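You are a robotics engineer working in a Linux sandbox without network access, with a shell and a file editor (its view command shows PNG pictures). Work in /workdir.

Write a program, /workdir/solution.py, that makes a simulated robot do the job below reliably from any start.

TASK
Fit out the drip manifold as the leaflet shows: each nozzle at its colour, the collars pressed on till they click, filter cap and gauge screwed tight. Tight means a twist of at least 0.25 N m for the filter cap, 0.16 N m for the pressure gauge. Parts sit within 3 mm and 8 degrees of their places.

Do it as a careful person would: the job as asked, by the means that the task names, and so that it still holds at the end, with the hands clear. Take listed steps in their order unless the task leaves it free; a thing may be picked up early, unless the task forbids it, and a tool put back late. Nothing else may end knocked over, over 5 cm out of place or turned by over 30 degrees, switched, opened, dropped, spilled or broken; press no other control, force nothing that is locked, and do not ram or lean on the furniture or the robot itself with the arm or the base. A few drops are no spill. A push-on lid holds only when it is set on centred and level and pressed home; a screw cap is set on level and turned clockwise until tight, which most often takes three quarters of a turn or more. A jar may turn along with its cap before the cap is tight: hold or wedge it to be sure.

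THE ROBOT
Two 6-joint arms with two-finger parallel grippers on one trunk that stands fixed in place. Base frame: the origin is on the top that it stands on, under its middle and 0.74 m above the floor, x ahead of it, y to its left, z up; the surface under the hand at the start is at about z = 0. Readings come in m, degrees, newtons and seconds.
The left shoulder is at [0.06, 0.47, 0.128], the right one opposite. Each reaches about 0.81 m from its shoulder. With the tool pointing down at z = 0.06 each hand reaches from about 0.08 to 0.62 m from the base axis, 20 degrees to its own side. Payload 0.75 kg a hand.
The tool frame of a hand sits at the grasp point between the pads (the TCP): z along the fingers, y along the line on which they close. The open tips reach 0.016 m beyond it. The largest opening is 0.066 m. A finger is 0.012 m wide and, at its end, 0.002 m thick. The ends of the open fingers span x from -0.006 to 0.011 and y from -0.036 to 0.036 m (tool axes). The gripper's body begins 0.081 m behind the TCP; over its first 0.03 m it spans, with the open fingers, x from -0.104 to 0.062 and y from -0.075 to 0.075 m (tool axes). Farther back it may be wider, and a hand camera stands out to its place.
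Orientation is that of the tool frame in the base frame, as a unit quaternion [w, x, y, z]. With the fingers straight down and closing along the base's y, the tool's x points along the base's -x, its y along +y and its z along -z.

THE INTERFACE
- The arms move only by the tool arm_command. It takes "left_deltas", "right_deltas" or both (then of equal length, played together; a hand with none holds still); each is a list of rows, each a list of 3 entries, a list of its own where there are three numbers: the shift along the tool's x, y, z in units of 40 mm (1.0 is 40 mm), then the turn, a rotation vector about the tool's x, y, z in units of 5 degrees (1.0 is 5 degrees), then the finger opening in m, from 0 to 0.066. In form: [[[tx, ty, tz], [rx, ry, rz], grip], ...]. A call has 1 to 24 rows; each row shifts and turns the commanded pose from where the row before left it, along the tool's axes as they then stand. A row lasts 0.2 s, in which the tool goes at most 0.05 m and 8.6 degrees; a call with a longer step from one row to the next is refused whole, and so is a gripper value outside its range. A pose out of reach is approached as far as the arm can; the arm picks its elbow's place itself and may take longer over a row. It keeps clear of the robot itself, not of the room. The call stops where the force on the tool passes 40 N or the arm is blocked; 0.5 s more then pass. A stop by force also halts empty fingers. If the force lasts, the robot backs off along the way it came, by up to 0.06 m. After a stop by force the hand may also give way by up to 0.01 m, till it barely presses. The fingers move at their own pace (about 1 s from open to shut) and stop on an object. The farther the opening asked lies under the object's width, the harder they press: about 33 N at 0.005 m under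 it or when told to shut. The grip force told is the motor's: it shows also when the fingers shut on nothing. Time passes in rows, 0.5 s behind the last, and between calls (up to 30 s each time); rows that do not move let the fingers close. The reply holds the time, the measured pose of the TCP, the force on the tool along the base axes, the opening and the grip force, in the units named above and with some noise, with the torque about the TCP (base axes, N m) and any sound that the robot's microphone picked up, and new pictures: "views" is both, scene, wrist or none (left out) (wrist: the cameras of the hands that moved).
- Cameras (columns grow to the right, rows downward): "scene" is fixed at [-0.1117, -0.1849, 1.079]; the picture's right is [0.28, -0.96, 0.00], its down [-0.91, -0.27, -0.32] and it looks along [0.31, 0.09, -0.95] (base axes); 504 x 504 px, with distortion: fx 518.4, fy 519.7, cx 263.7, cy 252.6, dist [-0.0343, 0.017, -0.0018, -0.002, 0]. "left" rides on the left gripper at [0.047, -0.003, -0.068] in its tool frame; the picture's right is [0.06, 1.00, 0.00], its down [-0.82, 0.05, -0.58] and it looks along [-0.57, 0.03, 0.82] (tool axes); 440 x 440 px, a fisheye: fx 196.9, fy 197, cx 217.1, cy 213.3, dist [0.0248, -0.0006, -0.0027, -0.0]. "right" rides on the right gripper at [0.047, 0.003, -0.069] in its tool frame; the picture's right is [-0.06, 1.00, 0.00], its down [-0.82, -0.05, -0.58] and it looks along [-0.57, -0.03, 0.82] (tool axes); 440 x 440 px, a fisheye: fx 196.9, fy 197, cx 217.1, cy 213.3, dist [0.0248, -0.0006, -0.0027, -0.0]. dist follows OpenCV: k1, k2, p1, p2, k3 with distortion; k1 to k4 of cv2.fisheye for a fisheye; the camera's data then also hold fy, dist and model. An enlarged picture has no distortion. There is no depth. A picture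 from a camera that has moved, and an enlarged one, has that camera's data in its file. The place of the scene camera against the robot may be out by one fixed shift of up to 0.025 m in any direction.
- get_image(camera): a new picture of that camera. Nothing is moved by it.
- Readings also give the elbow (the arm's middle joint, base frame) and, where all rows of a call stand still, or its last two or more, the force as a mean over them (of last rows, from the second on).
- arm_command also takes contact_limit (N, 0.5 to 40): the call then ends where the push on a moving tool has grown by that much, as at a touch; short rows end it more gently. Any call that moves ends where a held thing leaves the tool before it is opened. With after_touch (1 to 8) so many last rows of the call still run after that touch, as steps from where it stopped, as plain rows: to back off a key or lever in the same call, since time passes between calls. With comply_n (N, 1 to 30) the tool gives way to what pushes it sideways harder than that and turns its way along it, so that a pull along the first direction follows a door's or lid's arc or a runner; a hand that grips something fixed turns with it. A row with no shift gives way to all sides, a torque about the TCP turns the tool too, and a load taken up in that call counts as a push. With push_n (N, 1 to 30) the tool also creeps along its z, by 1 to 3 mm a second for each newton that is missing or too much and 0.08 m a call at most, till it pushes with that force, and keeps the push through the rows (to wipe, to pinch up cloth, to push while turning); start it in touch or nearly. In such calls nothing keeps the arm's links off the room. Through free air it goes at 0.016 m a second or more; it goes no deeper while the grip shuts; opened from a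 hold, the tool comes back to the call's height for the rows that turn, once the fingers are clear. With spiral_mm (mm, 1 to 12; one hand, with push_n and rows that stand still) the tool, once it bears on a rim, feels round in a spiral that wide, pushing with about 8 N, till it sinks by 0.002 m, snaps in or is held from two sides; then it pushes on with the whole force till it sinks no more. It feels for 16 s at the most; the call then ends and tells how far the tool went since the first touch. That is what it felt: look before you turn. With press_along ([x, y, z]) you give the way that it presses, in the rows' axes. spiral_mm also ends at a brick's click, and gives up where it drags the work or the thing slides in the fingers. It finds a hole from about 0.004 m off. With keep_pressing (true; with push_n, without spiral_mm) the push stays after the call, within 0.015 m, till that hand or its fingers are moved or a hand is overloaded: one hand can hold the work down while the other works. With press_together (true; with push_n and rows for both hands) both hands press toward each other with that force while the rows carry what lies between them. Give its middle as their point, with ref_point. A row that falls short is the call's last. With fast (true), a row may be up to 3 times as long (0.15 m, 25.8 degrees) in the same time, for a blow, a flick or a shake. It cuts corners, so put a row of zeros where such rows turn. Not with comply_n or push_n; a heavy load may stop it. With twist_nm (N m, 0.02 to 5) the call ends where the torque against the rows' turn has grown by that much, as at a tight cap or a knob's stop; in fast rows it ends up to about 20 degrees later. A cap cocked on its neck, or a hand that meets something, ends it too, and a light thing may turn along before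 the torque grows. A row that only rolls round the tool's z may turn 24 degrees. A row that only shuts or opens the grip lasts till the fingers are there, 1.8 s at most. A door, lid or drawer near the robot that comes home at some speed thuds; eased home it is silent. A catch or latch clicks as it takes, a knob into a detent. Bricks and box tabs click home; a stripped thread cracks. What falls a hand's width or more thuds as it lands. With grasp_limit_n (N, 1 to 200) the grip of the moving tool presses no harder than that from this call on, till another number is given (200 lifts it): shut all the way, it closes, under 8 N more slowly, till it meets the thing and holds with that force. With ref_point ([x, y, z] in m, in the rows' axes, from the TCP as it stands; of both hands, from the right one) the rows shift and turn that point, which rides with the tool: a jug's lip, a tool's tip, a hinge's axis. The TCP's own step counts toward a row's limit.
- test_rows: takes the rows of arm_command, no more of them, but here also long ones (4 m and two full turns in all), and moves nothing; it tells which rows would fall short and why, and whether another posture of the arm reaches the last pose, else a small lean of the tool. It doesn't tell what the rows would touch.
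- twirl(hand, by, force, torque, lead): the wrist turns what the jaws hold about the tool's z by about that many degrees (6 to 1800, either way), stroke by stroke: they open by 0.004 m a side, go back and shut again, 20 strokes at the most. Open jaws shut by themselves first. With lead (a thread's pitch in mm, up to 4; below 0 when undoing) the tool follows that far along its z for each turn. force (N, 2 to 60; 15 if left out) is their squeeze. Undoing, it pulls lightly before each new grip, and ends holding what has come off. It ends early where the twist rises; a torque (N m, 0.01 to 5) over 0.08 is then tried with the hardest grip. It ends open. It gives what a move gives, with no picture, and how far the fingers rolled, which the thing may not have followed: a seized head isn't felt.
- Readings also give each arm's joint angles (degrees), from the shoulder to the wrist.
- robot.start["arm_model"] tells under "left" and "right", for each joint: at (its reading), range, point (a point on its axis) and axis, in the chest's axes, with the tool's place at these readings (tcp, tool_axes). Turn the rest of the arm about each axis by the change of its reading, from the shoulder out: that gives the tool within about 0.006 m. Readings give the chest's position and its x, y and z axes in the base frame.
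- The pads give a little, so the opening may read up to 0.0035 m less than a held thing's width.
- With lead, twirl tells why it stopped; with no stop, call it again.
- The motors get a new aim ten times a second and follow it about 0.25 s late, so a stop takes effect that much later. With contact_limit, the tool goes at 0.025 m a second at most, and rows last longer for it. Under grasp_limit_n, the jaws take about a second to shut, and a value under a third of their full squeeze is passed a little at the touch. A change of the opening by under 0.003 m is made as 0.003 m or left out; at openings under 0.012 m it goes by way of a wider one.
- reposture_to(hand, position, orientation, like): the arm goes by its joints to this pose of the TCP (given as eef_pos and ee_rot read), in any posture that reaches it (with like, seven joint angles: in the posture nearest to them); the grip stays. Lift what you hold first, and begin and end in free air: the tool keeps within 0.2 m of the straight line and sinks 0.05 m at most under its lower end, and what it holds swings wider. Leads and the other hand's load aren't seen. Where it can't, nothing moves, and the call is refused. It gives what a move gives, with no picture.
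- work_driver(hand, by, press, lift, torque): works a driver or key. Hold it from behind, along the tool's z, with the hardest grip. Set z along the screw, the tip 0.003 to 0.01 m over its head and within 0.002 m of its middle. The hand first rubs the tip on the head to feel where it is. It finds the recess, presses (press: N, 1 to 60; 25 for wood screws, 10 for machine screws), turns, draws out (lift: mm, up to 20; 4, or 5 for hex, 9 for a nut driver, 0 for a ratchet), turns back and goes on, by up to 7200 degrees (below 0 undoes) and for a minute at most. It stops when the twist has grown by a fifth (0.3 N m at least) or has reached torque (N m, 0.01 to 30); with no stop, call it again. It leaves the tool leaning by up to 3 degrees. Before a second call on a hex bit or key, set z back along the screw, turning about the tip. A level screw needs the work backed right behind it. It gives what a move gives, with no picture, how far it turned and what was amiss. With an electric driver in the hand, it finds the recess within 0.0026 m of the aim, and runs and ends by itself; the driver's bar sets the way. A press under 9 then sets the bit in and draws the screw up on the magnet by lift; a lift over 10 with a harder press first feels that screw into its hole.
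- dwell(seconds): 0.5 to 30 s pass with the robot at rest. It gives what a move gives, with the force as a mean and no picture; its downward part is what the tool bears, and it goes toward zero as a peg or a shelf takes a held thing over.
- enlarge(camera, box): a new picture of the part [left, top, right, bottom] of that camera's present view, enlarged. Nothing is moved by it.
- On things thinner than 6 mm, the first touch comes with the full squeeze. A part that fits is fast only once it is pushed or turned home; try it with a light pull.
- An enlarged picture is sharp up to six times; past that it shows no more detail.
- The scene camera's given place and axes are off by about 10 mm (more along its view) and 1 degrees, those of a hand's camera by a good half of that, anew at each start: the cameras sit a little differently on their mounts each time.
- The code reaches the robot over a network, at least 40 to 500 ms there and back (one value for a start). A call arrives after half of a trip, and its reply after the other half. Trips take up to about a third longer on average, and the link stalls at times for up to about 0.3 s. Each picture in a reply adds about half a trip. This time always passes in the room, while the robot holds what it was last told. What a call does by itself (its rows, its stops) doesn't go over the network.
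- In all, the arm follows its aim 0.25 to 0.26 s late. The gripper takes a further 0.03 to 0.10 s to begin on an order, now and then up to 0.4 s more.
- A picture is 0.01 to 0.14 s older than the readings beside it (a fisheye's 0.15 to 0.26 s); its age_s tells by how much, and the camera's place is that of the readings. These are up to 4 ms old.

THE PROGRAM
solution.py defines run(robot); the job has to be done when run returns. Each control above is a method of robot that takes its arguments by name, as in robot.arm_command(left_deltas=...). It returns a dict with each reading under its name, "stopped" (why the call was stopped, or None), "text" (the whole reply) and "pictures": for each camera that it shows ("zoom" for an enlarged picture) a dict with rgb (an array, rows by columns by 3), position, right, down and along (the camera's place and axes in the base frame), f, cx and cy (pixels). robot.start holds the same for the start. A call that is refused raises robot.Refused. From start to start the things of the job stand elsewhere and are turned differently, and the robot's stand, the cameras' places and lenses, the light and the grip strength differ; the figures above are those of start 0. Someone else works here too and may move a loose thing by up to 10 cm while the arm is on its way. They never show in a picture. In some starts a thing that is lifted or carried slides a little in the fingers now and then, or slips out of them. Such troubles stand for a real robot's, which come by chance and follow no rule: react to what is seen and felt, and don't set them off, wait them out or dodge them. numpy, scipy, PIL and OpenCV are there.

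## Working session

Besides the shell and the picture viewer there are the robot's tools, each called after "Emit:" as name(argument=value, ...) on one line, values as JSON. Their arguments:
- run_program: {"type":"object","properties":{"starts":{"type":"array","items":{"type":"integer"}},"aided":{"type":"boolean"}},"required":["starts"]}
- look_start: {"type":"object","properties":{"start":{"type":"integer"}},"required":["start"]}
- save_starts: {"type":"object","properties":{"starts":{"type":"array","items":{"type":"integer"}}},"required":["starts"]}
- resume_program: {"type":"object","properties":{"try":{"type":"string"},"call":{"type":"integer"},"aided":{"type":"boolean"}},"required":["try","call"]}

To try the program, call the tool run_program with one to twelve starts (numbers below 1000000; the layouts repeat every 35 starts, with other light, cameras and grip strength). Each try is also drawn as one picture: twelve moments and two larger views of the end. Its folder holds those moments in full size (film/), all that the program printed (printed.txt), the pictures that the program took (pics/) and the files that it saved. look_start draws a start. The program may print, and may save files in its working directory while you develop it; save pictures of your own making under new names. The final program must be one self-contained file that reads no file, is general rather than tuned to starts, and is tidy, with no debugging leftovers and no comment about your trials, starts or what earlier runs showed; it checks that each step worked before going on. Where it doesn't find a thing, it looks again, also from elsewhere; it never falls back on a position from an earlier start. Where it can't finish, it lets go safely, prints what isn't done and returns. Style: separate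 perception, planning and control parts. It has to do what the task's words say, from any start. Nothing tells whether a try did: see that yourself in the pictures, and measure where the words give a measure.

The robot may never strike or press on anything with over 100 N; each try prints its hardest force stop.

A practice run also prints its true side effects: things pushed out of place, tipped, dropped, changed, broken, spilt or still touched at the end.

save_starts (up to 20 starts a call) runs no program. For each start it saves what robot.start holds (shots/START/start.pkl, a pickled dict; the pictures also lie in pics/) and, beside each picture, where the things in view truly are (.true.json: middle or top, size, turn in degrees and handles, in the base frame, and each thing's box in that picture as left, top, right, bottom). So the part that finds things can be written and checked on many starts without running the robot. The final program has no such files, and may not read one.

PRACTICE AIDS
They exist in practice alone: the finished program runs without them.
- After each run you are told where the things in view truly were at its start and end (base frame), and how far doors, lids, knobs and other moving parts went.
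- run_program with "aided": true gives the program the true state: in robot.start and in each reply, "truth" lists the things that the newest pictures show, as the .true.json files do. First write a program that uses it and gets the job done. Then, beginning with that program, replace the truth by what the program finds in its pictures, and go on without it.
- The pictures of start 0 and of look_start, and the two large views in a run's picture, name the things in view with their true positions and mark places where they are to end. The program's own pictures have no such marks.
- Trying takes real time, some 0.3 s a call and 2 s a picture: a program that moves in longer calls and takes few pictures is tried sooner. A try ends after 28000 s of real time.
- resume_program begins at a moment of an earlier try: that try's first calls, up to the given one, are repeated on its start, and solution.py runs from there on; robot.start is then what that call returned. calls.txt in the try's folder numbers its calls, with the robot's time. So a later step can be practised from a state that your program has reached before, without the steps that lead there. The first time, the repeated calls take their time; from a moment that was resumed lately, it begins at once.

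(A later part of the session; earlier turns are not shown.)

```bash
cd /workdir && cat src/f_plan.py src/f_grasp.py
```

```text
# ----------------------------------------------------------------------------
# Planning: keeping clear of things
# ----------------------------------------------------------------------------

class Solid:
    """A box about the origin of a pose, grown by a radius in its x and y."""

    def __init__(self, pose, half, radius=0.0):
        self.pose, self.half, self.radius = pose, np.array(half, float), radius


def box(frame, x, y, z):
    """A box from its spans, in mm, in a frame."""
    spans = np.array([x, y, z], float) * MM
    return Solid(frame @ Pose(spans.mean(1)), np.ptp(spans, axis=1) / 2)


def post(frame, radius, low, high):
    """A cylinder, in mm, about the z of a frame."""
    return Solid(frame @ at(z=(low + high) / 2), [0, 0, (high - low) / 2 * MM], radius * MM)


class Obstacles:
    def __init__(self, solids):
        backs = [solid.pose.inv for solid in solids]
        self.turns, self.shifts = np.array([b.R.T for b in backs]), np.array([b.p for b in backs])[:, None]
        self.halves = np.array([solid.half for solid in solids])[:, None]
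        self.radii = np.array([solid.radius for solid in solids])[:, None]

    def _distances(self, points, which):
        over = np.abs(points @ self.turns[which] + self.shifts[which]) - self.halves[which]

        def joined(a, b):
            return np.hypot(np.maximum(a, 0), np.maximum(b, 0)) + np.minimum(np.maximum(a, b), 0)
        return joined(joined(over[..., 0], over[..., 1]) - self.radii[which], over[..., 2])

    def clearance(self, balls, enough=0.04):
        """The least gap between the solids and some balls, which are rows of x, y, z and radius."""
        middle = balls[:, :3].mean(0)
        size = (np.linalg.norm(balls[:, :3] - middle, axis=1) + balls[:, 3]).max()
        near = np.flatnonzero(self._distances(middle[None], slice(None))[:, 0] < size + enough)
        return min(enough, (self._distances(balls[:, :3], near) - balls[:, 3]).min()) if len(near) else enough


def balls_along(a, b, radius):
    count = int(np.ceil(np.linalg.norm(np.subtract(b, a)) / (0.8 * radius))) + 1
    return np.c_[np.linspace(a, b, count), np.full(count, radius)]


# Behind the fingers: the rail, the wrist, the hand's camera and the housing opposite to it.
HAND_BALLS = np.vstack([balls_along((x, -68, -93), (x, 68, -93), 20) for x in (-13, 13)]
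                       + [balls_along((0, 0, -115), (0, 0, -200), 44), balls_along((52, 0, -74), (28, 0, -84), 17)]
                       + [balls_along((x, -9, z), (x, 9, z), 24) for x, z in ((-60, -112), (-86, -102), (-84, -128))]) * MM


NO_LOAD = np.zeros((0, 4))


class Body:
    """An arm as balls, with its fingers at some opening and with what it carries (balls in the tool's frame)."""

    def __init__(self, linkage, gap, load=NO_LOAD):
        self.linkage = linkage
        skin = np.vstack([finger_points(gap, side) for side in (-1, 1)])
        carriages = [balls_along((-12 * MM, y, -0.067), (12 * MM, y, -0.067), 17 * MM)
                     for y in np.array([-1, 1]) * (gap / 2 + 14 * MM)]
        self.hand = np.vstack([np.c_[skin, np.zeros(len(skin))], HAND_BALLS, load] + carriages)

    def hand_clearance(self, tool, obstacles):
        return obstacles.clearance(np.c_[tool(self.hand[:, :3]), self.hand[:, 3]])

    def clearance(self, q, obstacles):
        tool, (shoulder, _, elbow, wrist, _, _), _ = self.linkage.frames(q)
        corner = shoulder + about("z", self.linkage.sign * q[0]) @ about("y", q[1]) @ (UPPER_ARM * UP)
        links = np.vstack([balls_along(0.55 * shoulder + 0.45 * corner, corner, 0.03), balls_along(elbow, wrist, 0.042)])
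        return min(self.hand_clearance(tool, obstacles), obstacles.clearance(links))


def within_limits(q, spare=2 * DEG):
    return q is not None and bool(np.all((q > JOINT_LOW + spare) & (q < JOINT_HIGH - spare)))


def joint_line(linkage, a, b, step):
    """Joint angles from just after a to b, so close that no part of the hand goes much more than a step."""
    move = linkage.forward(a).step_to(linkage.forward(b))
    length = max(np.linalg.norm(move[:3]), 0.5 * np.abs(b - a)[:2].max(), 0.2 * np.abs(b - a)[2:5].max(), 0.12 * abs(b - a)[5])
    return list(np.linspace(a, b, int(np.ceil(length / step)) + 1)[1:])


def plan_route(body, start, goal, obstacles, margin=0.02):
    """Corner points, in joint angles, of a clear way from start to goal; None where none is found."""
    linkage = body.linkage
    ends = [(linkage.forward(q).p, body.clearance(q, obstacles)) for q in (start, goal)]

    def clear(a, b):
        for q in joint_line(linkage, a, b, 0.015):
            place = linkage.forward(q).p
            needed = min([margin] + [gap - 1.5 * MM + 0.15 * np.linalg.norm(place - end) for end, gap in ends])
            if body.clearance(q, obstacles) < needed:
                return False
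        return True

    def raised(q, rise, outward=0.0):
        tool = linkage.forward(q)
        lifted = linkage.inverse(tool.shifted(rise * UP + outward * unit((tool.p - linkage.shoulder) * [1, 1, 0])))
        return lifted if within_limits(lifted) and np.abs(lifted - q).max() < 1.2 else None

    def options():
        yield []
        for rise in (0.04, 0.08, 0.13):
            yield [raised((start + goal) / 2, rise)]
            for outward in (0.0, -0.04, 0.05):
                first, last = raised(start, rise, outward), raised(goal, rise, outward)
                yield from ([first], [last], [first, last])
        chance = np.random.default_rng(0)
        for _ in range(120):
            yield [raised(start + share * (goal - start), chance.uniform(0.02, 0.2), chance.uniform(-0.12, 0.12))
                   for share in np.sort(chance.uniform(0, 1, 2)) ** chance.choice([0.3, 1, 3])]

    for corners in options():
        if all(corner is not None for corner in corners):
            route = [start] + corners + [goal]
            if all(clear(a, b) for a, b in zip(route, route[1:])):
                return route
    return None


def timed(linkage, route, pace):
    """One set of joint angles for each row along a route, easing in and out; pace is metres a row."""
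    dense = np.array([route[0]] + [q for a, b in zip(route, route[1:]) for q in joint_line(linkage, a, b, pace / 8)])
    rows = int(np.ceil(len(dense) / 8)) + 2
    speed = np.minimum(1, np.minimum(np.arange(1, rows + 1) / 2.5, np.arange(rows, 0, -1) / 3.5))
    return [dense[i] for i in np.round(np.cumsum(speed) / speed.sum() * (len(dense) - 1)).astype(int)]


def room_solids(bench):
    """The table, the camera's pole, the arms' feet, and the wall with its rack beside the bench."""
    solids = [box(Pose(), (-900, 1500), (-1200, 1200), (-100, 0)), post(Pose(), 55, 0, 110), box(Pose(), (-300, 30), (-35, 35), (0, 900))]
    for y in (-470, 470):
        solids += [post(at(60, y), 108, 0, 14), post(at(60, y), 78, 0, 90)]
    if bench is not None:
        solids += [box(bench, (-900, 900), (-700, -540), (0, 900)), box(bench, (-900, -325), (-700, -459), (146, 384))]
    return solids


def manifold_solids(bench):
    return ([box(bench, (-54, 54), (-165, 305), (0, 15)), box(bench, (-17, 17), (-146, 315), (14, 50)),
             post(bench @ at(y=STUD_Y), 11.5, 40, 64), post(bench @ at(y=STUD_Y), 5, 60, 75),
             post(bench @ at(y=HOUSING_Y), 27, 14, 73.2), post(bench @ at(y=HOUSING_Y), 21, 70, 90)]
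            + [post(bench @ at(y=y), radius, 40, top) for y in OUTLET_Y for radius, top in ((14.5, 62.5), (11.1, 71.4))])


# ----------------------------------------------------------------------------
# Planning: grasps
# ----------------------------------------------------------------------------

YAWS = np.arange(-180, 180, 10) * DEG
HOVER = 0.022                   # a carried part is sighted this far above the mouth of its seat


def level_spin(pose):
    """The same axis and foot, with y level: the spin of a round part means nothing."""
    if angle_between(pose.axis, UP) < 5 * DEG:
        return pose_along(pose.p, pose.axis)
    y = unit(np.cross(UP, pose.axis))
    return Pose(pose.p, np.c_[np.cross(y, pose.axis), y, pose.axis])


def grasp_pose(kind, yaw, lean):
    """The tool's pose in a part's frame. Parts that are screwed on lie on the tool's own axis."""
    pad = np.array([0.0 if kind in (CAP, GAUGE) and lean == 0 else 3.2 * MM, 0, TIP])
    axes = tool_axes(yaw, lean)
    return Pose(UP * (kind.grip + 4.5 * MM * abs(np.sin(lean))) - axes @ pad, axes)


def load_balls(kind, held):
    """A part, at a pose in the tool's frame, as balls."""
    rim = np.array([(np.cos(a), np.sin(a), 0) for a in np.arange(10) * np.pi / 5])
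    points = np.vstack([rim * radius + UP * z for radius, low, high in kind.bulk for z in (low, high)]) * MM
    return np.c_[held(points), np.zeros(len(points))]


def posture_cost(linkage, q, last):
    """Stretched arms and joints near their ends are less exact, and long ways take time."""
    room = np.minimum(q - JOINT_LOW, JOINT_HIGH - q)
    return (np.maximum(0, 1 - room / (15 * DEG)).sum() + 2 * max(0, 1 - q[2] / (60 * DEG)) + 0.3 * abs(q[3])
            + 0.1 * np.abs(q - last).sum())


def rate_poses(body, tools, obstacles, last, least):
    """The cost of working at a row of tool poses, or None where one is out of reach or too close to something."""
    linkage, gap = body.linkage, 1.0
    joints = [linkage.inverse(tool) for tool in tools]
    if not all(within_limits(q, 4 * DEG) for q in joints) or np.ptp(joints, axis=0).max() > 0.8:
        return None
    for q in joints:
        gap = min(gap, body.clearance(q, obstacles))
        if gap < least:
            return None
    return posture_cost(linkage, joints[0], last) + 3 * max(0, 1 - gap / 0.012) ** 2


def spun(seat, yaw, held):
    """The tool's pose that puts a held part on a seat, turned by yaw about the seat's axis."""
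    return seat @ Pose(R=about("z", yaw)) @ held.inv


def plan_placing(linkage, kind, held, seat, rise, obstacles, last):
    """The best turn about the seat's axis for setting a held part in, as (cost, yaw), or None."""
    body, found = Body(linkage, min(kind.width + 0.008, OPEN)), []
    for yaw in YAWS:
        tool = spun(seat, yaw, held)
        cost = rate_poses(body, [tool, tool.shifted(rise * UP), tool.shifted((rise + 0.02) * UP)], obstacles, last, 1 * MM)
        if cost is not None:
            found.append((cost, yaw))
    return min(found, default=None)


class Grasp:
    def __init__(self, cost, lean, opening, pose, back):
        self.cost, self.lean, self.opening = cost, lean, opening
        self.pose = pose            # the tool in the part's frame
        self.back = back            # how far behind it the fingers are clear of the part


def plan_grasp(linkage, thing, leans, obstacles, last):
    """The best grasp of a thing; leans holds what each lean costs later on."""
    kind, frame, found = thing.kind, level_spin(thing.pose), []
    back = kind.height - kind.grip + 0.018 if thing.tilt < 20 * DEG else 0.045
    for spare in (0.014, 0.008):
        opening = min(kind.width + spare, OPEN)
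        body = Body(linkage, opening)
        for lean, later in sorted(leans.items(), key=lambda item: item[1]):
            if found and later > min(grasp.cost for grasp in found):
                break
            for yaw in YAWS:
                pose = grasp_pose(kind, yaw, lean)
                tool = frame @ pose
                if abs(tool.R[2, 1]) > 0.3 or tool.axis[2] > -0.35 or tool((3.2 * MM, 0, TIP))[2] - abs(tool.R[2, 1]) * opening / 2 < 2.5 * MM:
                    continue
                row = [tool, tool @ at(z=-back / MM / 2), tool @ at(z=-back / MM), tool.shifted(0.03 * UP)]
                cost = rate_poses(body, row, obstacles, last, 1.5 * MM)
                if cost is not None:
                    found.append(Grasp(cost + later + 4 * abs(tool.R[2, 1]) + 80 * (0.014 - spare), lean, opening, pose, back))
    return min(found, key=lambda grasp: grasp.cost, default=None)
```

```bash
cd /workdir && cat src/g_servo.py src/h_job.py src/dev.py src/x_run.py
```

```text
# ----------------------------------------------------------------------------
# Control: driving the arms
# ----------------------------------------------------------------------------

class Link:
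    """The connection to the robot; it keeps the newest readings."""

    def __init__(self, robot):
        self.robot = robot
        self.readings = robot.start

    def call(self, name, **arguments):
        reply = getattr(self.robot, name)(**arguments)
        if "left_eef_pos" in reply:
            self.readings = reply
        return reply


class Arm:
    """One arm, driven in true joint angles, with the sag and the friction of its joints made up for."""

    SAG = np.array([0, -0.13, -0.09, -0.35, -0.3, 0]) * DEG              # per N m of weight
    FRICTION = np.array([0.1, 0.2, 0.03, 0.04, 0.05, 0.2]) * DEG
    FRICTION_PER_LOAD = np.array([0, 0.055, 0.05, 0.1, 0.1, 0]) * DEG

    NUDGE = np.array([0, 0, 0, 0, 0, 1.5]) * DEG       # the robot takes up a small correction only along with a larger step

    def __init__(self, link, side):
        self.link, self.side = link, side
        self.nominal = Linkage(side, link.robot.start)
        self.linkage = Linkage(side, link.robot.start)          # with its foot where it truly is
        self.offsets = np.zeros(6)                  # true joint angles less the read ones
        self.lens = View(link.robot.start["pictures"][side])
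        self.told_mount = self.read_tool().inv @ self.lens.pose
        self.mount = self.told_mount                # the camera in the tool's frame
        self.opening = OPEN
        self.aim = None
        self.guess_aim(sagged=True)

    def reading(self, name):
        return np.array(self.link.readings[f"{self.side}_{name}"], float)

    def read_tool(self):
        w, x, y, z = self.reading("ee_rot")
        return Pose(self.reading("eef_pos"), Rotation.from_quat([x, y, z, w]).as_matrix())

    def rough_joints(self):
        return np.delete(self.reading("joint angles"), 2) * DEG

    def read_joints(self, q=None, tool=None):
        """The read joint angles, made finer with the read pose of the tool."""
        if q is None:
            q, tool = self.rough_joints(), self.read_tool()
        weights = np.repeat([1 / (0.06 * MM), 1 / (0.04 * DEG)], 3)
        slope = np.vstack([self.linkage.jacobian(q) * weights[:, None], np.eye(6) / (0.06 * DEG)])
        miss = np.r_[self.nominal.forward(q).step_to(tool) * weights, np.zeros(6)]
        return q + np.linalg.lstsq(slope, miss, rcond=None)[0]

    @property
    def joints(self):
        return self.read_joints() + self.offsets

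    @property
    def tool(self):
        return self.linkage.forward(self.joints)

    @property
    def gap(self):
        return float(self.reading("finger_gap"))

    def look(self, box=None):
        """A picture from this hand's camera, enlarged to a box if one is given, placed as truly as is known."""
        if box is None:
            view = View(self.link.call("get_image", camera=self.side)["pictures"][self.side])
        else:
            box = np.clip(np.round(box), 0, len(self.lens.rgb)).astype(int).tolist()
            view = View(self.link.call("enlarge", camera=self.side, box=box)["pictures"]["zoom"])
        view.told, view.joints, view.gap = view.pose, self.rough_joints(), self.gap
        return self.place(view)

    def look_at(self, points, radius):
        """An enlarged picture of all that lies within a radius of some points."""
        lens = self.lens.placed(self.tool @ self.mount)
        points = np.atleast_2d(points)
        pixels, sizes = lens.project(points), np.array([[radius * lens.scale_at(point)] for point in points])
        low, high = (pixels - sizes).min(0), (pixels + sizes).max(0)
        middle, half = np.clip((low + high) / 2, 45, len(lens.rgb) - 45), np.clip(np.max(high - low) / 2, 36, 130)
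        return self.look(np.r_[middle - half, middle + half])

    def place(self, view):
        view.joints = self.read_joints(view.joints, view.told @ self.told_mount.inv)
        view.tool = self.linkage.forward(view.joints + self.offsets)
        view.pose = view.tool @ self.mount
        hide_fingers(view, self.mount)
        return view

    def guess_aim(self, sagged):
        """Takes up the commanded pose afresh after the robot has changed it by itself."""
        q = self.read_joints()
        self.aim = q + self.SAG * self.linkage.weight(q) * (1.0 if sagged else 0.6)

    def _aim_for(self, q, way, load=0.0):
        weight = self.linkage.weight(q) + load
        friction = self.FRICTION + self.FRICTION_PER_LOAD * np.abs(weight)
        return q - self.offsets + self.SAG * weight + way * friction

    def _send(self, aims, **options):
        """Plays commanded joint angles, one set a row, and returns the last reply."""
        poses, fine = [self.linkage.forward(self.aim)], []
        for aim in aims:
            before = fine[-1] if fine else self.aim
            step = poses[-1].step_to(self.linkage.forward(aim))
            parts = int(np.ceil(max(np.linalg.norm(step[:3]) / 0.046, np.linalg.norm(step[3:]) / (8 * DEG), 1)))
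            for part in range(1, parts + 1):
                fine.append(before + (aim - before) * part / parts)
                poses.append(self.linkage.forward(fine[-1]))
        steps = [a.inv @ b for a, b in zip(poses, poses[1:])]
        rows = [[(s.p / 0.04).tolist(), (turn_vector(s.R) / (5 * DEG)).tolist(), self.opening] for s in steps]
        for first in range(0, len(rows), 24):
            reply = self.link.call("arm_command", **{f"{self.side}_deltas": rows[first:first + 24]}, **options)
            self.aim = fine[min(first + 24, len(fine)) - 1]
            if reply["stopped"]:
                self.guess_aim(sagged=False)
                break
        return reply

    def drive(self, path, learn=True, **options):
        """Follows true joint angles, one set a row, and comes to rest. Returns why it was stopped, if it was."""
        start = self.joints
        way, turned_at, aims = np.zeros(6), start.copy(), []
        for before, q in zip([start] + list(path), path):
            if not aims:
                way = np.sign(path[min(3, len(path) - 1)] - start) * (np.abs(np.array(path) - start).max(0) > 0.025 * DEG)
            reverses = (q - before) * way < -0.01 * DEG
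            way, turned_at = np.where(reverses, -way, way), np.where(reverses, before, turned_at)
            aims.append(self._aim_for(q, way))
        last = aims[-1]
        aims[-1] = last - self.NUDGE * (way[5] or 1)
        aims += [last] * 3 + [self._aim_for(path[-1], 0.2 * way)]
        stopped = self._send(aims, **options)["stopped"]
        if learn and not stopped:
            self._learn(path[-1], way)
        return stopped

    def _learn(self, target, way):
        """What a moved joint has missed is taken as an error in the idea of its command."""
        moved = (way != 0) & (np.arange(6) < 5)
        self.aim = self.aim + 0.7 * moved * np.clip(self.joints - target, -1.5 * DEG, 1.5 * DEG)

    def line_to(self, target, pace=0.03):
        """Joint angles along the straight way to a tool pose, eased at both ends; pace is metres a row."""
        here = self.tool
        step = here.step_to(target)
        rows = int(np.ceil(1.5 * max(np.linalg.norm(step[:3]), 0.25 * np.linalg.norm(step[3:])) / pace)) + 1
        shares = 0.5 - 0.5 * np.cos(np.pi * np.arange(1, rows + 1) / rows)
        path = [self.linkage.inverse(here.nudged(share * step)) for share in shares]
        if any(q is None for q in path):
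            raise Setback("a straight move is out of reach")
        return list(np.unwrap([self.joints] + path, axis=0)[1:])

    def miss(self, target, point=(0, 0, TIP)):
        """How far a point that rides with the tool is from where the target pose would have it."""
        return target(point) - self.tool(point)

    def trimmed(self, q, target, point):
        """Joint angles in which the wrist, having the least friction, takes up the point's sideways miss."""
        tool, centres, axes = self.linkage.frames(q)
        slope = np.cross(axes[3:5], tool(point) - centres[3:5]).T[:2]
        bend = np.linalg.solve(slope.T @ slope + 0.02 ** 2 * np.eye(2), slope.T @ (target(point) - tool(point))[:2])
        return q + np.r_[0, 0, 0, bend * (np.abs(bend) > 0.04 * DEG), 0]

    def go(self, target, pace=0.015):
        """Goes straight to a tool pose through free air."""
        if self.drive(self.line_to(target, pace)):
            raise Setback("the arm met something")

    def centre(self, target, point=(0, 0, TIP), tolerance=0.5 * MM):
        """Brings a point that rides with the tool straight over or under its place in the target pose."""
        for _ in range(6):
            miss = np.linalg.norm(self.miss(target, point)[:2])
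            if miss < tolerance:
                break
            if miss > 3 * MM or angle_between(self.tool.axis, target.axis) > 1.2 * DEG:
                self.go(target)
            else:
                self.drive([self.trimmed(self.joints, target, point)])

    def advance(self, shift, target=None, point=(0, 0, TIP), **options):
        """A short, slow step; with a target, the point is kept over its place in that pose."""
        start, end = self.joints, self.line_to(self.tool.shifted(shift))[-1]
        if target is not None:
            end = self.trimmed(end, target, point)
        rows = int(np.linalg.norm(shift) / (3 * MM)) + 2
        return self.drive(list(np.linspace(start, end, rows + 1)[1:]), **options)

    def press(self, force, point, give=2 * MM):
        """Presses a point that rides with the tool straight down with about this force, and eases off again."""
        start, end = self.joints, self.line_to(self.tool.shifted(-give * UP))[-1]
        tool, centres, axes = self.linkage.frames(start)
        load, way = np.cross(axes, tool(point) - centres) @ (force * UP), np.sign(end - start) * [0, 1, 1, 0, 1, 0]
        shares = np.r_[np.linspace(0, 1, int(force / 4) + 3), 1, 1]
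        reply = self._send([self._aim_for(start + share * (end - start), way, share * load) for share in shares])
        self._send([self._aim_for(self.joints, 0 * way, share * load) for share in (0.5, 0.15, 0.05)])
        return reply

    def set_fingers(self, opening, force=None):
        self.opening = float(np.clip(opening, 0, OPEN))
        options = {} if force is None else {"grasp_limit_n": force}
        return self._send([self.aim] * 2, **options)


class Setback(Exception):
    """A step did not go as planned; the job goes on with a fresh look."""



# ----------------------------------------------------------------------------
# The job
# ----------------------------------------------------------------------------

WIDE = (122, 40, 312, 200)          # the part of a hand's picture that the fingers leave free

# Where the left hand looks at the manifold from, in its frame: x, y, z in mm, then yaw, lean and roll in degrees.
SIGHTING_POSES = [(0, 60, 175, -60, 20, 0), (30, 200, 190, -100, 0, 0), (-40, 110, 160, -20, 25, 20),
                  (40, 130, 165, -125, -10, -20), (-30, 230, 200, -80, -20, 15), (20, 150, 165, 30, -10, 0),
                  (-10, 100, 145, -50, 0, -15), (-30, 170, 200, -55, 15, 32)]


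class Cell:
    """The two arms at the bench, and what is known to stand on it."""

    def __init__(self, robot):
        self.link = Link(robot)
        self.left, self.right = Arm(self.link, "left"), Arm(self.link, "right")
        self.arms = (self.left, self.right)
        self.bench = None                   # the manifold's frame
        self.fixtures = []                  # solids of the leaflet and the holders
        self.loose, self.fitted = [], []

    def solids(self, arm, without=()):
        other = self.right if arm is self.left else self.left
        tool, (_, _, elbow, wrist, _, _), _ = other.linkage.frames(other.joints)
        solids = [post(tool, 110, -210, -55), post(tool, 60, -60, 20), post(pose_along(elbow, wrist - elbow), 50, -30, 330)]
        solids += room_solids(self.bench) + self.fixtures + (manifold_solids(self.bench) if self.bench is not None else [])
        return solids + [post(thing.pose, *bulk) for thing in self.loose + self.fitted if thing not in without
                         for bulk in thing.kind.bulk]

    def obstacles(self, arm, without=()):
        return Obstacles(self.solids(arm, without))

    def travel(self, arm, tool, margin=0.02, opening=None, load=NO_LOAD):
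        """Takes a hand to a pose by a clear way, and sets the fingers' opening as it goes."""
        goal = arm.linkage.inverse(tool)
        if not within_limits(goal):
            raise Setback("a pose is out of reach")
        body = Body(arm.linkage, max(arm.gap, opening or 0), load)
        route = plan_route(body, arm.joints, goal, self.obstacles(arm), margin)
        if route is None:
            raise Setback("no clear way was found")
        arm.opening = opening or arm.opening
        if arm.drive(timed(arm.linkage, route, 0.03 if len(load) else 0.04)):
            raise Setback("the arm met something on its way")

    def park(self, arm):
        self.travel(arm, Pose(arm.linkage.shoulder * [1, 1, 0] + [0.33, 0, 0.26], tool_axes(0)), opening=OPEN)

    def sight_manifold(self, arm, tool, sightings, views):
        self.travel(arm, tool, 0.04)
        read = arm.read_tool()
        wide, close = arm.look(), arm.look(WIDE)
        views.append((arm, wide, close, read))
        fit = find_manifold(wide, close, self.bench)
        if fit is not None:
            sightings.append((arm, wide, wide.pose.inv @ fit.pose))
        return fit

    def calibrate(self):
        """Finds the manifold, and by it and by the fingers how the arms truly stand against their readings."""
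        sightings, views, fingers = [], [], {}
        for arm in self.arms:
            self.park(arm)
        for arm in self.arms:
            side = -arm.linkage.sign
            for x, y, z in ((0.3, 0.03, 0.21), (0.3, 0.15, 0.28), (0.22, 0.05, 0.25), (0.38, 0.1, 0.25)):
                fit = self.sight_manifold(arm, Pose([x, side * (y + 0.08 * (side < 0)), z], tool_axes(0, 0, side * 15 * DEG)), sightings, views)
                if fit is not None:
                    self.solve([arm], sightings, {}, self.bench or fit.pose)
                    break
            else:
                raise Setback("the manifold was not found")
            for x, y, z, yaw, lean, roll in SIGHTING_POSES:
                tool = self.bench @ Pose(at(x, y if side > 0 else 90 - y, z).p, tool_axes(side * yaw * DEG, lean * DEG, side * roll * DEG))
                if within_limits(arm.linkage.inverse(tool)):
                    self.sight_manifold(arm, tool, sightings, views)
            own = [item for item in views if item[0] is arm]
            steps = [arm.told_mount.step_to(read.inv @ wide.told) for _, wide, _, read in own]
            arm.told_mount = arm.told_mount.nudged(np.mean(steps, axis=0))
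            fingers[arm] = find_mount([item[1] for item in own] + [arm.look((117, 130, 317, 330))], arm.told_mount)
            arm.mount = fingers[arm].pose.inv
            self.park(arm)
        self.solve(self.arms, sightings, fingers, self.bench)
        sightings = []
        for arm, wide, close, _ in views:
            fit = find_manifold(arm.place(wide), arm.place(close), self.bench)
            if fit is not None:
                sightings.append((arm, wide, wide.pose.inv @ fit.pose))
        errors = self.solve(self.arms, sightings, fingers, self.bench)
        self.report = errors, [f.support for f in fingers.values()]
        return [close for _, _, close, _ in views]

    def solve(self, arms, sightings, fingers, bench):
        own = [(arm, arm.place(view).joints, seen) for arm, view, seen in sightings if arm in arms]
        self.bench, errors = calibrate(arms, own, fingers, bench)
        return errors


# ---------------- development only ----------------
import pickle, time, traceback
np.set_printoptions(precision=2,suppress=True,linewidth=200)
class Log:
    def __init__(s,robot): s.r=robot; s.log=[]; s.start=robot.start; s.Refused=robot.Refused; s.extra={}; s.add('start',{},robot.start)
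    def add(s,n,k,r):
        d={a:b for a,b in r.items() if a!='pictures'}
        d['pictures']={c:{a:b for a,b in p.items() if a!='rgb'} for c,p in (r.get('pictures') or {}).items()}
        s.log.append((n,k,d))
    def __getattr__(s,n):
        def f(**k):
            r=getattr(s.r,n)(**k); s.add(n,k,r); return r
        return f
    def save(s,cell=None):
        pickle.dump(s.log,open('log.pkl','wb'))
        if cell is not None and cell.bench is not None:
            P=lambda p:(p.p,p.R)
            s.extra.update(bench=P(cell.bench),arms={a.side:(a.offsets,P(a.mount),P(a.told_mount),a.linkage.shoulder) for a in cell.arms})
        pickle.dump(s.extra,open('extra.pkl','wb'))
def resumed(robot,run):
    d='/workdir/runs/'+run; L=pickle.load(open(d+'/log.pkl','rb')); X=pickle.load(open(d+'/extra.pkl','rb'))
    rb=Log(robot); rb.start={**L[0][2],**robot.start,'pictures':pickle.load(open('/workdir/shots/0/start.pkl','rb'))['pictures']}; rb.log=[]; rb.add('start',{},rb.start)
    rb.start.update(rb.dwell(seconds=0.5),pictures=rb.start['pictures'],truth=L[0][2].get('truth')); c=Cell(rb); c.bench=Pose(*X['bench'])
    for a in c.arms: o,m,t,a.linkage.shoulder=X['arms'][a.side]; a.offsets,a.mount,a.told_mount=o,Pose(*m),Pose(*t)
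    return rb,c
def truth_solids(T,skip=None):
    out=[]
    for t in T:
        if t is skip: continue
        P=Pose(t['centre'],about('z',t['yaw']*DEG)); s=np.array(t['size'])*1e3/2
        out.append(box(P,(-s[0],s[0]),(-s[1],s[1]),(-s[2],s[2])) if t['name'] in('nozzle block','parts board') else post(P,s[0] if t['tilt']<20 else 28,-s[2],s[2]))
    return out
KINDS={k.name:k for k in (SCREEN,RING,CAP,GAUGE,COLLAR,NOZZLE)}
def things_from(T):
    out=[]
    for t in T:
        k=NOZZLE if t['name'].endswith('nozzle') else KINDS.get(t['name'])
        if k: out.append(Thing(k,Pose(np.array(t['centre'])-k.middle),t['name'].split()[0])); out[-1].t=t
    return out
def tell(c,name,X):
    T=[t for t in c.link.call('get_image',camera='scene')['truth'] if t['name']==name]
    t=min(T,key=lambda t:np.linalg.norm(t['centre']-X),default=None); print('   TRUTH',t and (t['centre'],t['tilt'],t['size']))
def refit(v,k,pose,reach,info,blockers=()):
    sc=v.scale_at(pose(k.middle)); P=shifted_to_edges(v,k.shape,pose,min(reach*sc,110),blockers,blur=2.5)[0]
    return fit_shape([v],k.shape,P,info,(10,7,5,3,2),blockers,prior=pose)
def do(c,a,th,seat,mouth,piece,force,twist=None):
    k=th.kind; print('==',th.name); seat=c.bench@seat; rise=mouth*MM-seat.p[2]+HOVER
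    O=c.obstacles(a,[th]); leans={}
    for l in ([0] if twist or k is RING else [0,15,-15,30,-30]):
        p=plan_placing(a.linkage,k,grasp_pose(k,0,l*DEG).inv,seat,rise,O,a.joints)
        if p: leans[l*DEG]=p[0]+abs(l)/25
    g=plan_grasp(a.linkage,th,leans,O,a.joints)
    c.travel(a,level_spin(th.pose)@g.pose@at(z=-g.back/MM-10),opening=g.opening)
    F=refit(a.look_at(th.middle,k.size+.014),k,th.pose,.013,spread([.02,.02,.001],.5*DEG)); th.pose=Pose(F.pose.p); 
    T=th.pose@g.pose; a.go(T@at(z=-g.back/MM+10)); a.centre(T@at(z=-g.back/MM+10)); a.go(T@at(z=-4),.008); a.advance(a.miss(T),T)
    print(' lean',round(g.lean/DEG),'fit',round(F.support,2),th.middle*1e3,'miss',a.miss(T)*1e3,(a.joints/DEG).round())
    r=a.set_fingers(0,k.squeeze); held=a.tool.inv@th.pose; print(' gap',a.gap,a.reading('gripper_force'))
    c.loose.remove(th); a.go(a.tool.shifted(.03*UP),.008)
    yaw=plan_placing(a.linkage,k,held,seat,rise,O,a.joints)[1]
    c.travel(a,spun(seat,yaw,held).shifted(rise*UP),load=load_balls(k,held))
    v=a.look_at([a.tool(held(k.middle)),seat.p*[1,1,0]+UP*(mouth-5)*MM],k.size+.003)
    F=refit(v,k,v.tool@held,.003,spread(.002,4*DEG)); h2=v.tool.inv@F.pose; print(' held',round(F.support,2),(h2.p-held.p)*1e3,(h2.axis-held.axis)/DEG,'gap',a.gap)
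    held=Pose(h2.p,turn_between(held.axis,h2.axis)@held.R)
    bl=[(k.shape,F.pose)]+[(t.kind.shape,t.pose) for t in c.fitted]
    G=fit_shape([v],Shape(piece,Lathe(PIPE.profile/MM,[],[],PIPE.pose)),c.bench,spread([.003,.003,.001],.02*DEG),(14,10,7,5,3,2),bl); off=G.pose(c.bench.inv(seat.p))-seat.p; print(' seat',round(G.support,2),G.count,off*1e3)
    T=spun(seat.shifted(off),yaw,held); P=held.p; H=lambda:-a.miss(T,P)[2]; entry=rise-HOVER
    a.go(T.shifted((entry+.007)*UP),.008); a.centre(T.shifted((entry+.007)*UP),P); tr=[]
    for i in range(25):
        h=H(); tr.append(f'{h*1e3:.1f}({np.linalg.norm(a.miss(T,P)[:2])*1e3:.1f},{a.reading("wrist_force")[2]:.0f})')
        if h<.001 or (i>1 and hs-h<.0008 and hss-h<.002): break
        hss=hs if i else 1; hs=h; step=min(.004 if h>entry-.005 else .007,h+.0005)
        a.advance(-step*UP,T if h>entry-.001 else None,P,learn=h>entry+.003)
    print(' '.join(tr))
    for f in force:
        r=a.press(f,P); print(' press',f,r[a.side+'_wrist_force'],r['stopped'],[l for l in r['text'].split('\n') if 'sound' in l or 'hear' in l or 'click' in l],round(H()*1e3,1))
        if 'click' in r['text']: break
    a.look_at(a.tool(held(k.middle)),k.size+.01)
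    if twist:
        for i in range(2):
            r=c.link.call('twirl',hand=a.side,by=720,force=20,torque=twist,lead=twist*8); print([l for l in r['text'].split('\n') if not l.startswith(('left_','right','chest'))],round(H()*1e3,1),r['left_wrist_torque'],a.gap)
            a.guess_aim(True)
            if r['stopped']: break
    a.set_fingers(min(k.width+.01,OPEN),200); a.go(a.tool.shifted(.04*UP),.01); th.pose=seat.shifted(off); c.fitted.append(th)
    v=a.look_at(th.middle,k.size+.01); tell(c,th.name,th.middle)
def run(robot):
    rb=Log(robot); c=Cell(rb)
    try:
        c.fixtures=[box(Pose([0.49,0,0],about('y',30*DEG)),(0,20),(-220,240),(0,320))]
        c.calibrate(); print('bench',c.bench.p*1e3,round(c.bench.R[1,0]*57.3,2),c.report[0].round(1),[(a.linkage.shoulder-a.nominal.shoulder)*1e3 for a in c.arms],len(rb.log)-1)
        c.loose=things_from(rb.start['truth']); get=lambda k,col=None:[t for t in c.loose if t.kind is k and col in(None,t.colour)][0]
        do(c,c.left,get(SCREEN),at(0,HOUSING_Y,50),NECK_TOP,HOUSING,[5])
        do(c,c.left,get(RING),at(0,HOUSING_Y,SHOULDER),NECK_TOP,HOUSING,[])
    except Exception: print(traceback.format_exc()[-700:])
    finally: rb.save(c)
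```

```bash
cd /workdir && cat tools/al.py tools/core.py tools/mont.py; ls runs shots; cat runs/013_start2/printed.txt | tail -40; tail -45 runs/013_start2/calls.txt | cut -c1-150
```

```text
import json,pickle,glob,sys,os,time
exec(open('/workdir/tools/core.py').read())
for _f in 'c_kin d_models e_calib e_parts f_plan f_grasp g_servo h_job'.split():
    if os.path.exists(f'/workdir/src/{_f}.py'): exec(compile(open(f'/workdir/src/{_f}.py').read(),f'/workdir/src/{_f}.py','exec'))
class Run:
    """views of a run, placed by its final calibration"""
    def __init__(s,run):
        s.dir=glob.glob(f'/workdir/runs/{run}')[0]; s.log=L=pickle.load(open(s.dir+'/log.pkl','rb')); s.extra=X=pickle.load(open(s.dir+'/extra.pkl','rb'))
        st=dict(L[0][2]); st['pictures']={c:load(f'{s.dir}/pics/000_{c}') for c in ('left','right') if os.path.exists(f'{s.dir}/pics/000_{c}.png')}
        for c in ('left','right'):
            if c not in st['pictures']: st['pictures'][c]=load(f'/workdir/shots/0/pics/000_{c}')
        s.cell=Cell(type('r',(),{'start':st})); s.bench=s.cell.bench=Pose(*X['bench']); s.arms={a.side:a for a in s.cell.arms}
        for h,(o,m,t,*sh) in X['arms'].items(): a=s.arms[h]; a.linkage.shoulder=(sh or [a.nominal.shoulder])[0]; a.offsets,a.mount,a.told_mount=o,Pose(*m),Pose(*t)
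        fs=sorted((f for f in glob.glob(s.dir+'/pics/*.png') if '/000_' not in f),key=lambda f:int(os.path.basename(f).split('_')[0])); fs=fs[len(fs)-sum(len(d['pictures']) for n,k,d in L[1:]):]; s.pics=[]; last=L[0][2]; i=0; s.truth=L[0][2].get('truth')
        for j,(n,k,d) in enumerate(L[1:],1):
            if 'left_eef_pos' in d: last=d
            for c in d['pictures']:
                if i<len(fs): s.pics.append(dict(file=fs[i],hand=k.get('camera',c),read=last,call=j,truth=d.get('truth'),zoom=c=='zoom')); i+=1
    def view(s,i):
        p=s.pics[i]; v=View(load(p['file']))
        if p['hand']=='scene': return v
        a=s.arms[p['hand']]; a.link.readings=p['read']; v.told,v.joints,v.gap=v.pose,a.rough_joints(),a.gap; v.hand=p['hand']
        return a.place(v)
    def after(s,key,zoom=True): return [i for i,p in enumerate(s.pics) if p['call']>=s.extra[key] and p['zoom']==zoom and p['hand']!='scene']
def show(v,items,scale=1,text='',gain=1.3): return overlay(v,[(S,v.pose.inv@P) for S,P in items],scale,text,gain)
import json,pickle,glob,sys,os
for _f in ('a_geom','b_vision'): exec(open(f'/workdir/src/{_f}.py').read())
np.set_printoptions(precision=3,suppress=True,linewidth=200)
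def load(f):
    f=f[:-4] if f.endswith('.png') else f
    p=json.load(open(f+'.json')); p['rgb']=cv2.imread(f+'.png')[...,::-1].copy(); return p
def save(f,im): cv2.imwrite(f,np.ascontiguousarray(im[...,::-1]) if im.ndim==3 else im)
def grid(ims,cols):
    h=max(i.shape[0] for i in ims); w=max(i.shape[1] for i in ims); rows=(len(ims)+cols-1)//cols
    m=np.zeros((h*rows,w*cols,3),np.uint8)
    for k,i in enumerate(ims): m[k//cols*h:k//cols*h+i.shape[0],k%cols*w:k%cols*w+i.shape[1]]=i
    return m
def overlay(view,items,scale=1,text='',gain=1.0,mask=True):
    im=np.clip(view.rgb*gain,0,255).astype(np.uint8)
    if mask: im[view.hidden]=(im[view.hidden]*0.6+[60,0,60]).astype(np.uint8)
    im=cv2.resize(im,None,fx=scale,fy=scale,interpolation=cv2.INTER_CUBIC)
    for shape,pose in items:
        o=Outline(view,shape,pose)
        if len(o.points)<2: continue
        off,cl=edge_offsets(view,o,1.5)
        for p,a,c in zip(o.pixels,off,cl):
            q=tuple(int(v) for v in np.round((p+0.5)*scale-0.5))
            cv2.circle(im,q,1 if scale>1.4 else 0,(0,255,0) if abs(a)<0.9 and c>0.25 else (255,0,255),-1)
    cv2.putText(im,text,(4,14),0,0.45,(255,255,0),1); return im
def mount0(h):
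    s=1 if h=='left' else -1
    u,_,vt=np.linalg.svd(np.array([[0.06*s,0.9982,0],[-0.8168,0.0492*s,-0.5748],[-0.5738,0.0345*s,0.8183]]).T)
    return Pose([0.0472,-0.0028*s,-0.0685],u@vt)
def bundle(build,m,free,obs,iters=4,reaches=(4,3,2,1.5),prior_sig=3.0,verbose=True):
    """obs: list of dict(views=[(view,arg)],pose,prior,info); shape=build(m,arg); joint fit of poses and shape parameters"""
    m=dict(m); m0=dict(m)
    for reach in reaches:
        n=len(free); H=np.eye(n)/prior_sig**2; g=np.array([m0[k]-m[k] for k in free])/prior_sig**2; store=[]; cache={}
        def shapes(arg):
            if arg not in cache: cache[arg]=[build(m,arg)]+[build({**m,k:m[k]+1e-3},arg) for k in free]
            return cache[arg]
        for o in obs:
            Js=[];rs=[];ws=[]
            for v,arg in o['views']:
                SS=shapes(arg); P=o['pose']; ol=Outline(v,SS[0],P)
                if len(ol.points)<6: continue
                off,cl=edge_offsets(v,ol,reach); pts=P(ol.points)
                push=np.stack([((v.pixels(pts+1e-5*e)-ol.pixels)*ol.normals).sum(1)/1e-5 for e in np.eye(3)],1)
                cols=[]
                for S in SS[1:]:
                    e=S.edges(P.inv.p)[0]
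                    cols.append((push*(P(e[ol.keep])-pts)).sum(1)/1e-3 if len(e)==len(ol.keep) else np.zeros(len(pts)))
                sc=max(0.3*reach,0.45); w=cl/(1+(off/sc)**2)**2/sc**2/4
                Js.append(np.c_[push,np.cross(pts-P.p,push),np.array(cols).T]); rs.append(off); ws.append(w)
            if not Js: store.append(None); continue
            J=np.vstack(Js); r=np.concatenate(rs); w=np.concatenate(ws)
            A=J.T@(w[:,None]*J); b=J.T@(w*r); A[:6,:6]+=o['info']; b[:6]+=o['info']@o['pose'].step_to(o['prior'])
            Ai=np.linalg.inv(A[:6,:6]); H+=A[6:,6:]-A[6:,:6]@Ai@A[:6,6:]; g+=b[6:]-A[6:,:6]@Ai@b[:6]; store.append((Ai,A[:6,6:],b[:6]))
            o['sup']=np.mean((np.abs(r)<0.9)&(w>0.05))
        d=np.linalg.solve(H,g)
        for k,x in zip(free,d): m[k]+=x
        for o,s in zip(obs,store):
            if s: o['pose']=o['pose'].nudged(s[0]@(s[2]-s[1]@d))
    sd=np.sqrt(np.diag(np.linalg.inv(H)))
    if verbose: print(' '.join(f'{k}={m[k]:.2f}({s:.2f})' for k,s in zip(free,sd)))
    return m
def rough_mask(v,h,gap=0.066,grow=7):
    M=mount0(h).inv; m=np.zeros(v.hidden.shape,np.uint8)
    for s in(-1,1):
        pts=np.array([(x,s*(gap*500+y),z) for x,y,z in [(3,0,16),(-8,0,16),(3,2,16),(-25,5,-30),(-25,5,-60),(10,20,-22),(25,45,-35),(25,60,-60),(10,5,-60)]])*MM
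        d=np.vstack([a+(b-a)*np.linspace(0,1,8)[:,None] for a in pts for b in pts]); d=M(d); d=d[d[:,2]>0.005]
        cv2.fillConvexPoly(m,cv2.convexHull(np.clip(v.pixels(d),-3000,3000).astype(np.int32)),1)
    k=int(grow*v.focal[0]/197)*2+1
    v.hidden=cv2.dilate(m,np.ones((k,k),np.uint8))>0
    if v.model=='fisheye': v.hidden[330:]=True
def runpics(run):
    """pairs log entries with picture files"""
    L=pickle.load(open(f'/workdir/runs/{run}/log.pkl','rb')); fs=sorted(f for f in glob.glob(f'/workdir/runs/{run}/pics/*.png') if '/000_' not in f); out=[]; last=L[0][2]; i=0
    for n,k,d in L[1:]:
        if 'left_eef_pos' in d: last=d
        for c in d['pictures']: out.append((fs[i],k.get('camera'),last)); i+=1
    return out
def plot(panels,f='/workdir/v/a.png',W=1500,H=170):
    """panels: list of (title,[series or (x,y)])"""
    ims=[];cols=[(0,90,220),(220,60,0),(0,150,0),(150,0,150),(0,0,0),(200,160,0)]
    for t,ss in panels:
        im=np.full((H,W,3),255,np.uint8); ss=[s if isinstance(s,tuple) else (np.arange(len(s)),s) for s in ss]
        x0,x1=min(np.min(s[0]) for s in ss),max(np.max(s[0]) for s in ss); y0,y1=min(np.min(s[1]) for s in ss),max(np.max(s[1]) for s in ss)+1e-9
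        for (x,y),c in zip(ss,cols):
            P=np.c_[50+(np.array(x)-x0)/(x1-x0+1e-9)*(W-60),H-8-(np.array(y)-y0)/(y1-y0)*(H-16)].astype(np.int32)
            if np.all(np.diff(x)>=0): cv2.polylines(im,[P],False,c,1)
            for p in P: cv2.circle(im,tuple(int(v) for v in p),2,c,-1)
        cv2.putText(im,f'{y1:.2f}',(0,14),0,.4,(0,0,0)); cv2.putText(im,f'{y0:.2f}',(0,H-4),0,.4,(0,0,0)); cv2.putText(im,f'{t} x:{x0:.2f}..{x1:.2f}',(60,14),0,.45,(0,0,0)); im[-1]=0; ims.append(im)
    save(f,np.vstack(ims))
import sys
from PIL import Image, ImageDraw
def mont(files,out,cols=3,size=None,label=True):
    ims=[Image.open(f).convert('RGB') for f in files]
    if size: ims=[i.resize((size,int(size*i.height/i.width)),Image.LANCZOS) for i in ims]
    w=max(i.width for i in ims); h=max(i.height for i in ims)
    rows=(len(ims)+cols-1)//cols
    m=Image.new('RGB',(w*min(cols,len(ims)),h*rows))
    d=ImageDraw.Draw(m)
    for k,i in enumerate(ims):
        m.paste(i,((k%cols)*w,(k//cols)*h))
        if label: d.text(((k%cols)*w+3,(k//cols)*h+3),'/'.join(files[k].split('/')[-3:]).replace('/pics',''),fill=(255,255,0))
    m.save(out)
if __name__=='__main__':
    out=sys.argv[1]; cols=int(sys.argv[2]); size=int(sys.argv[3]) or None
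    mont(sys.argv[4:],out,cols,size)
runs:
002_start1
003_start0
004_start0
005_start0
006_start0
006_start2
006_start5
007_start2
007_start5
008_start2
009_start2
010_start2
011_start1
011_start16
012_start1
013_start2

shots:
0
1
10
11
12
13
14
15
16
17
18
19
2
3
4
5
6
7
8
9
bench [318.53 -85.93   0.  ] 0.51 [0.4 0.6 0.8 0.6 0.7 1.2 1.2 1.1 0.8 0.6 0.9 1.  0.7 1.4 0.9 0.9 1.2 1.1] [array([-0.72,  0.9 , -5.21]), array([ 0.72, -0.9 , -1.53])] 60
== filter screen
 lean 0 fit 0.52 [183.48  28.86  31.3 ] miss [0.05 0.44 1.52] [74. 25. 86.  0. 69. -6.]
 gap 0.0298 10.1
 held 0.49 [-1.22  0.41  0.29] [-0.1  -0.32  0.  ] gap 0.0298
 seat 0.81 247 [ 0.13  0.92 -0.16]
47.8(0.2,-1) 44.3(1.0,-0) 41.5(0.7,1) 38.5(0.9,0) 34.5(0.8,1) 27.2(0.8,2) 20.0(0.9,0) 13.8(1.2,0) 6.9(0.8,-1) 3.8(3.2,8) 3.8(4.5,9) 3.7(5.9,10)
 press 5 [-0.7, 1.4, 7.1] None [] 3.6
   TRUTH ([0.31, 0.165, 0.085], 0, [0.031, 0.031, 0.062])
== sealing ring
 lean 0 fit 0.27 [447.56 335.9   18.56] miss [ 1.6   0.32 -0.97] [ 19.  19. 101.   0.  59. -11.]
 gap 0.0333 0.0
 held 0.12 [-1.77  1.21 -0.5 ] [-0.6   0.89  0.01] gap 0.0004
 seat 0.85 139 [ 0.05  0.68 -0.43]
Traceback (most recent call last):
  File "solution.py", line 1360, in run
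    do(c,c.left,get(RING),at(0,HOUSING_Y,SHOULDER),NECK_TOP,HOUSING,[])
    ~~^^^^^^^^^^^^^^^^^^^^^^^^^^^^^^^^^^^^^^^^^^^^^^^^^^^^^^^^^^^^^^^^^
  File "solution.py", line 1335, in do
    a.go(T.shifted((entry+.007)*UP),.008); a.centre(T.shifted((entry+.007)*UP),P); tr=[]
                                           ~~~~~~~~^^^^^^^^^^^^^^^^^^^^^^^^^^^^^^
  File "solution.py", line 1136, in centre
    self.go(target)
    ~~~~~~~^^^^^^^^
  File "solution.py", line 1127, in go
    raise Setback("the arm met something")
<run_path>.Setback: the arm met something

59 95.0 s enlarge
60 100.0 s arm_command
61 118.8 s arm_command
62 118.8 s enlarge
63 121.1 s arm_command
64 122.7 s arm_command
65 125.1 s arm_command
66 127.3 s arm_command
67 129.2 s arm_command
68 132.0 s arm_command
69 135.7 s arm_command
70 135.8 s enlarge
71 138.1 s arm_command
72 139.7 s arm_command
73 141.7 s arm_command
74 143.7 s arm_command
75 145.7 s arm_command
76 147.6 s arm_command
77 149.8 s arm_command
78 152.0 s arm_command
79 154.2 s arm_command
80 156.4 s arm_command
81 158.6 s arm_command
82 160.6 s arm_command
83 162.6 s arm_command
84 164.4 s arm_command
85 165.5 s arm_command
86 165.6 s enlarge
87 166.9 s arm_command
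88 169.8 s arm_command
89 169.9 s enlarge
90 170.0 s get_image
91 173.5 s arm_command
92 173.5 s enlarge
93 175.8 s arm_command
94 177.4 s arm_command
95 179.5 s arm_command
96 181.5 s arm_command
97 183.8 s arm_command
98 186.7 s arm_command
99 190.8 s arm_command
100 190.8 s enlarge
101 193.4 s arm_command
102 195.3 s arm_command
103 196.6 s arm_command
```

```bash
cd /workdir && ls runs/013_start2/pics | tail -12; python tools/mont.py v/a.png 3 500 $(ls runs/013_start2/pics/*.png | sort -t/ -k4 -n | tail -7 | grep -v scene)
```

```text
086_zoom.json
086_zoom.png
106_zoom.json
106_zoom.png
109_zoom.json
109_zoom.png
110_scene.json
110_scene.png
112_zoom.json
112_zoom.png
122_zoom.json
122_zoom.png
```

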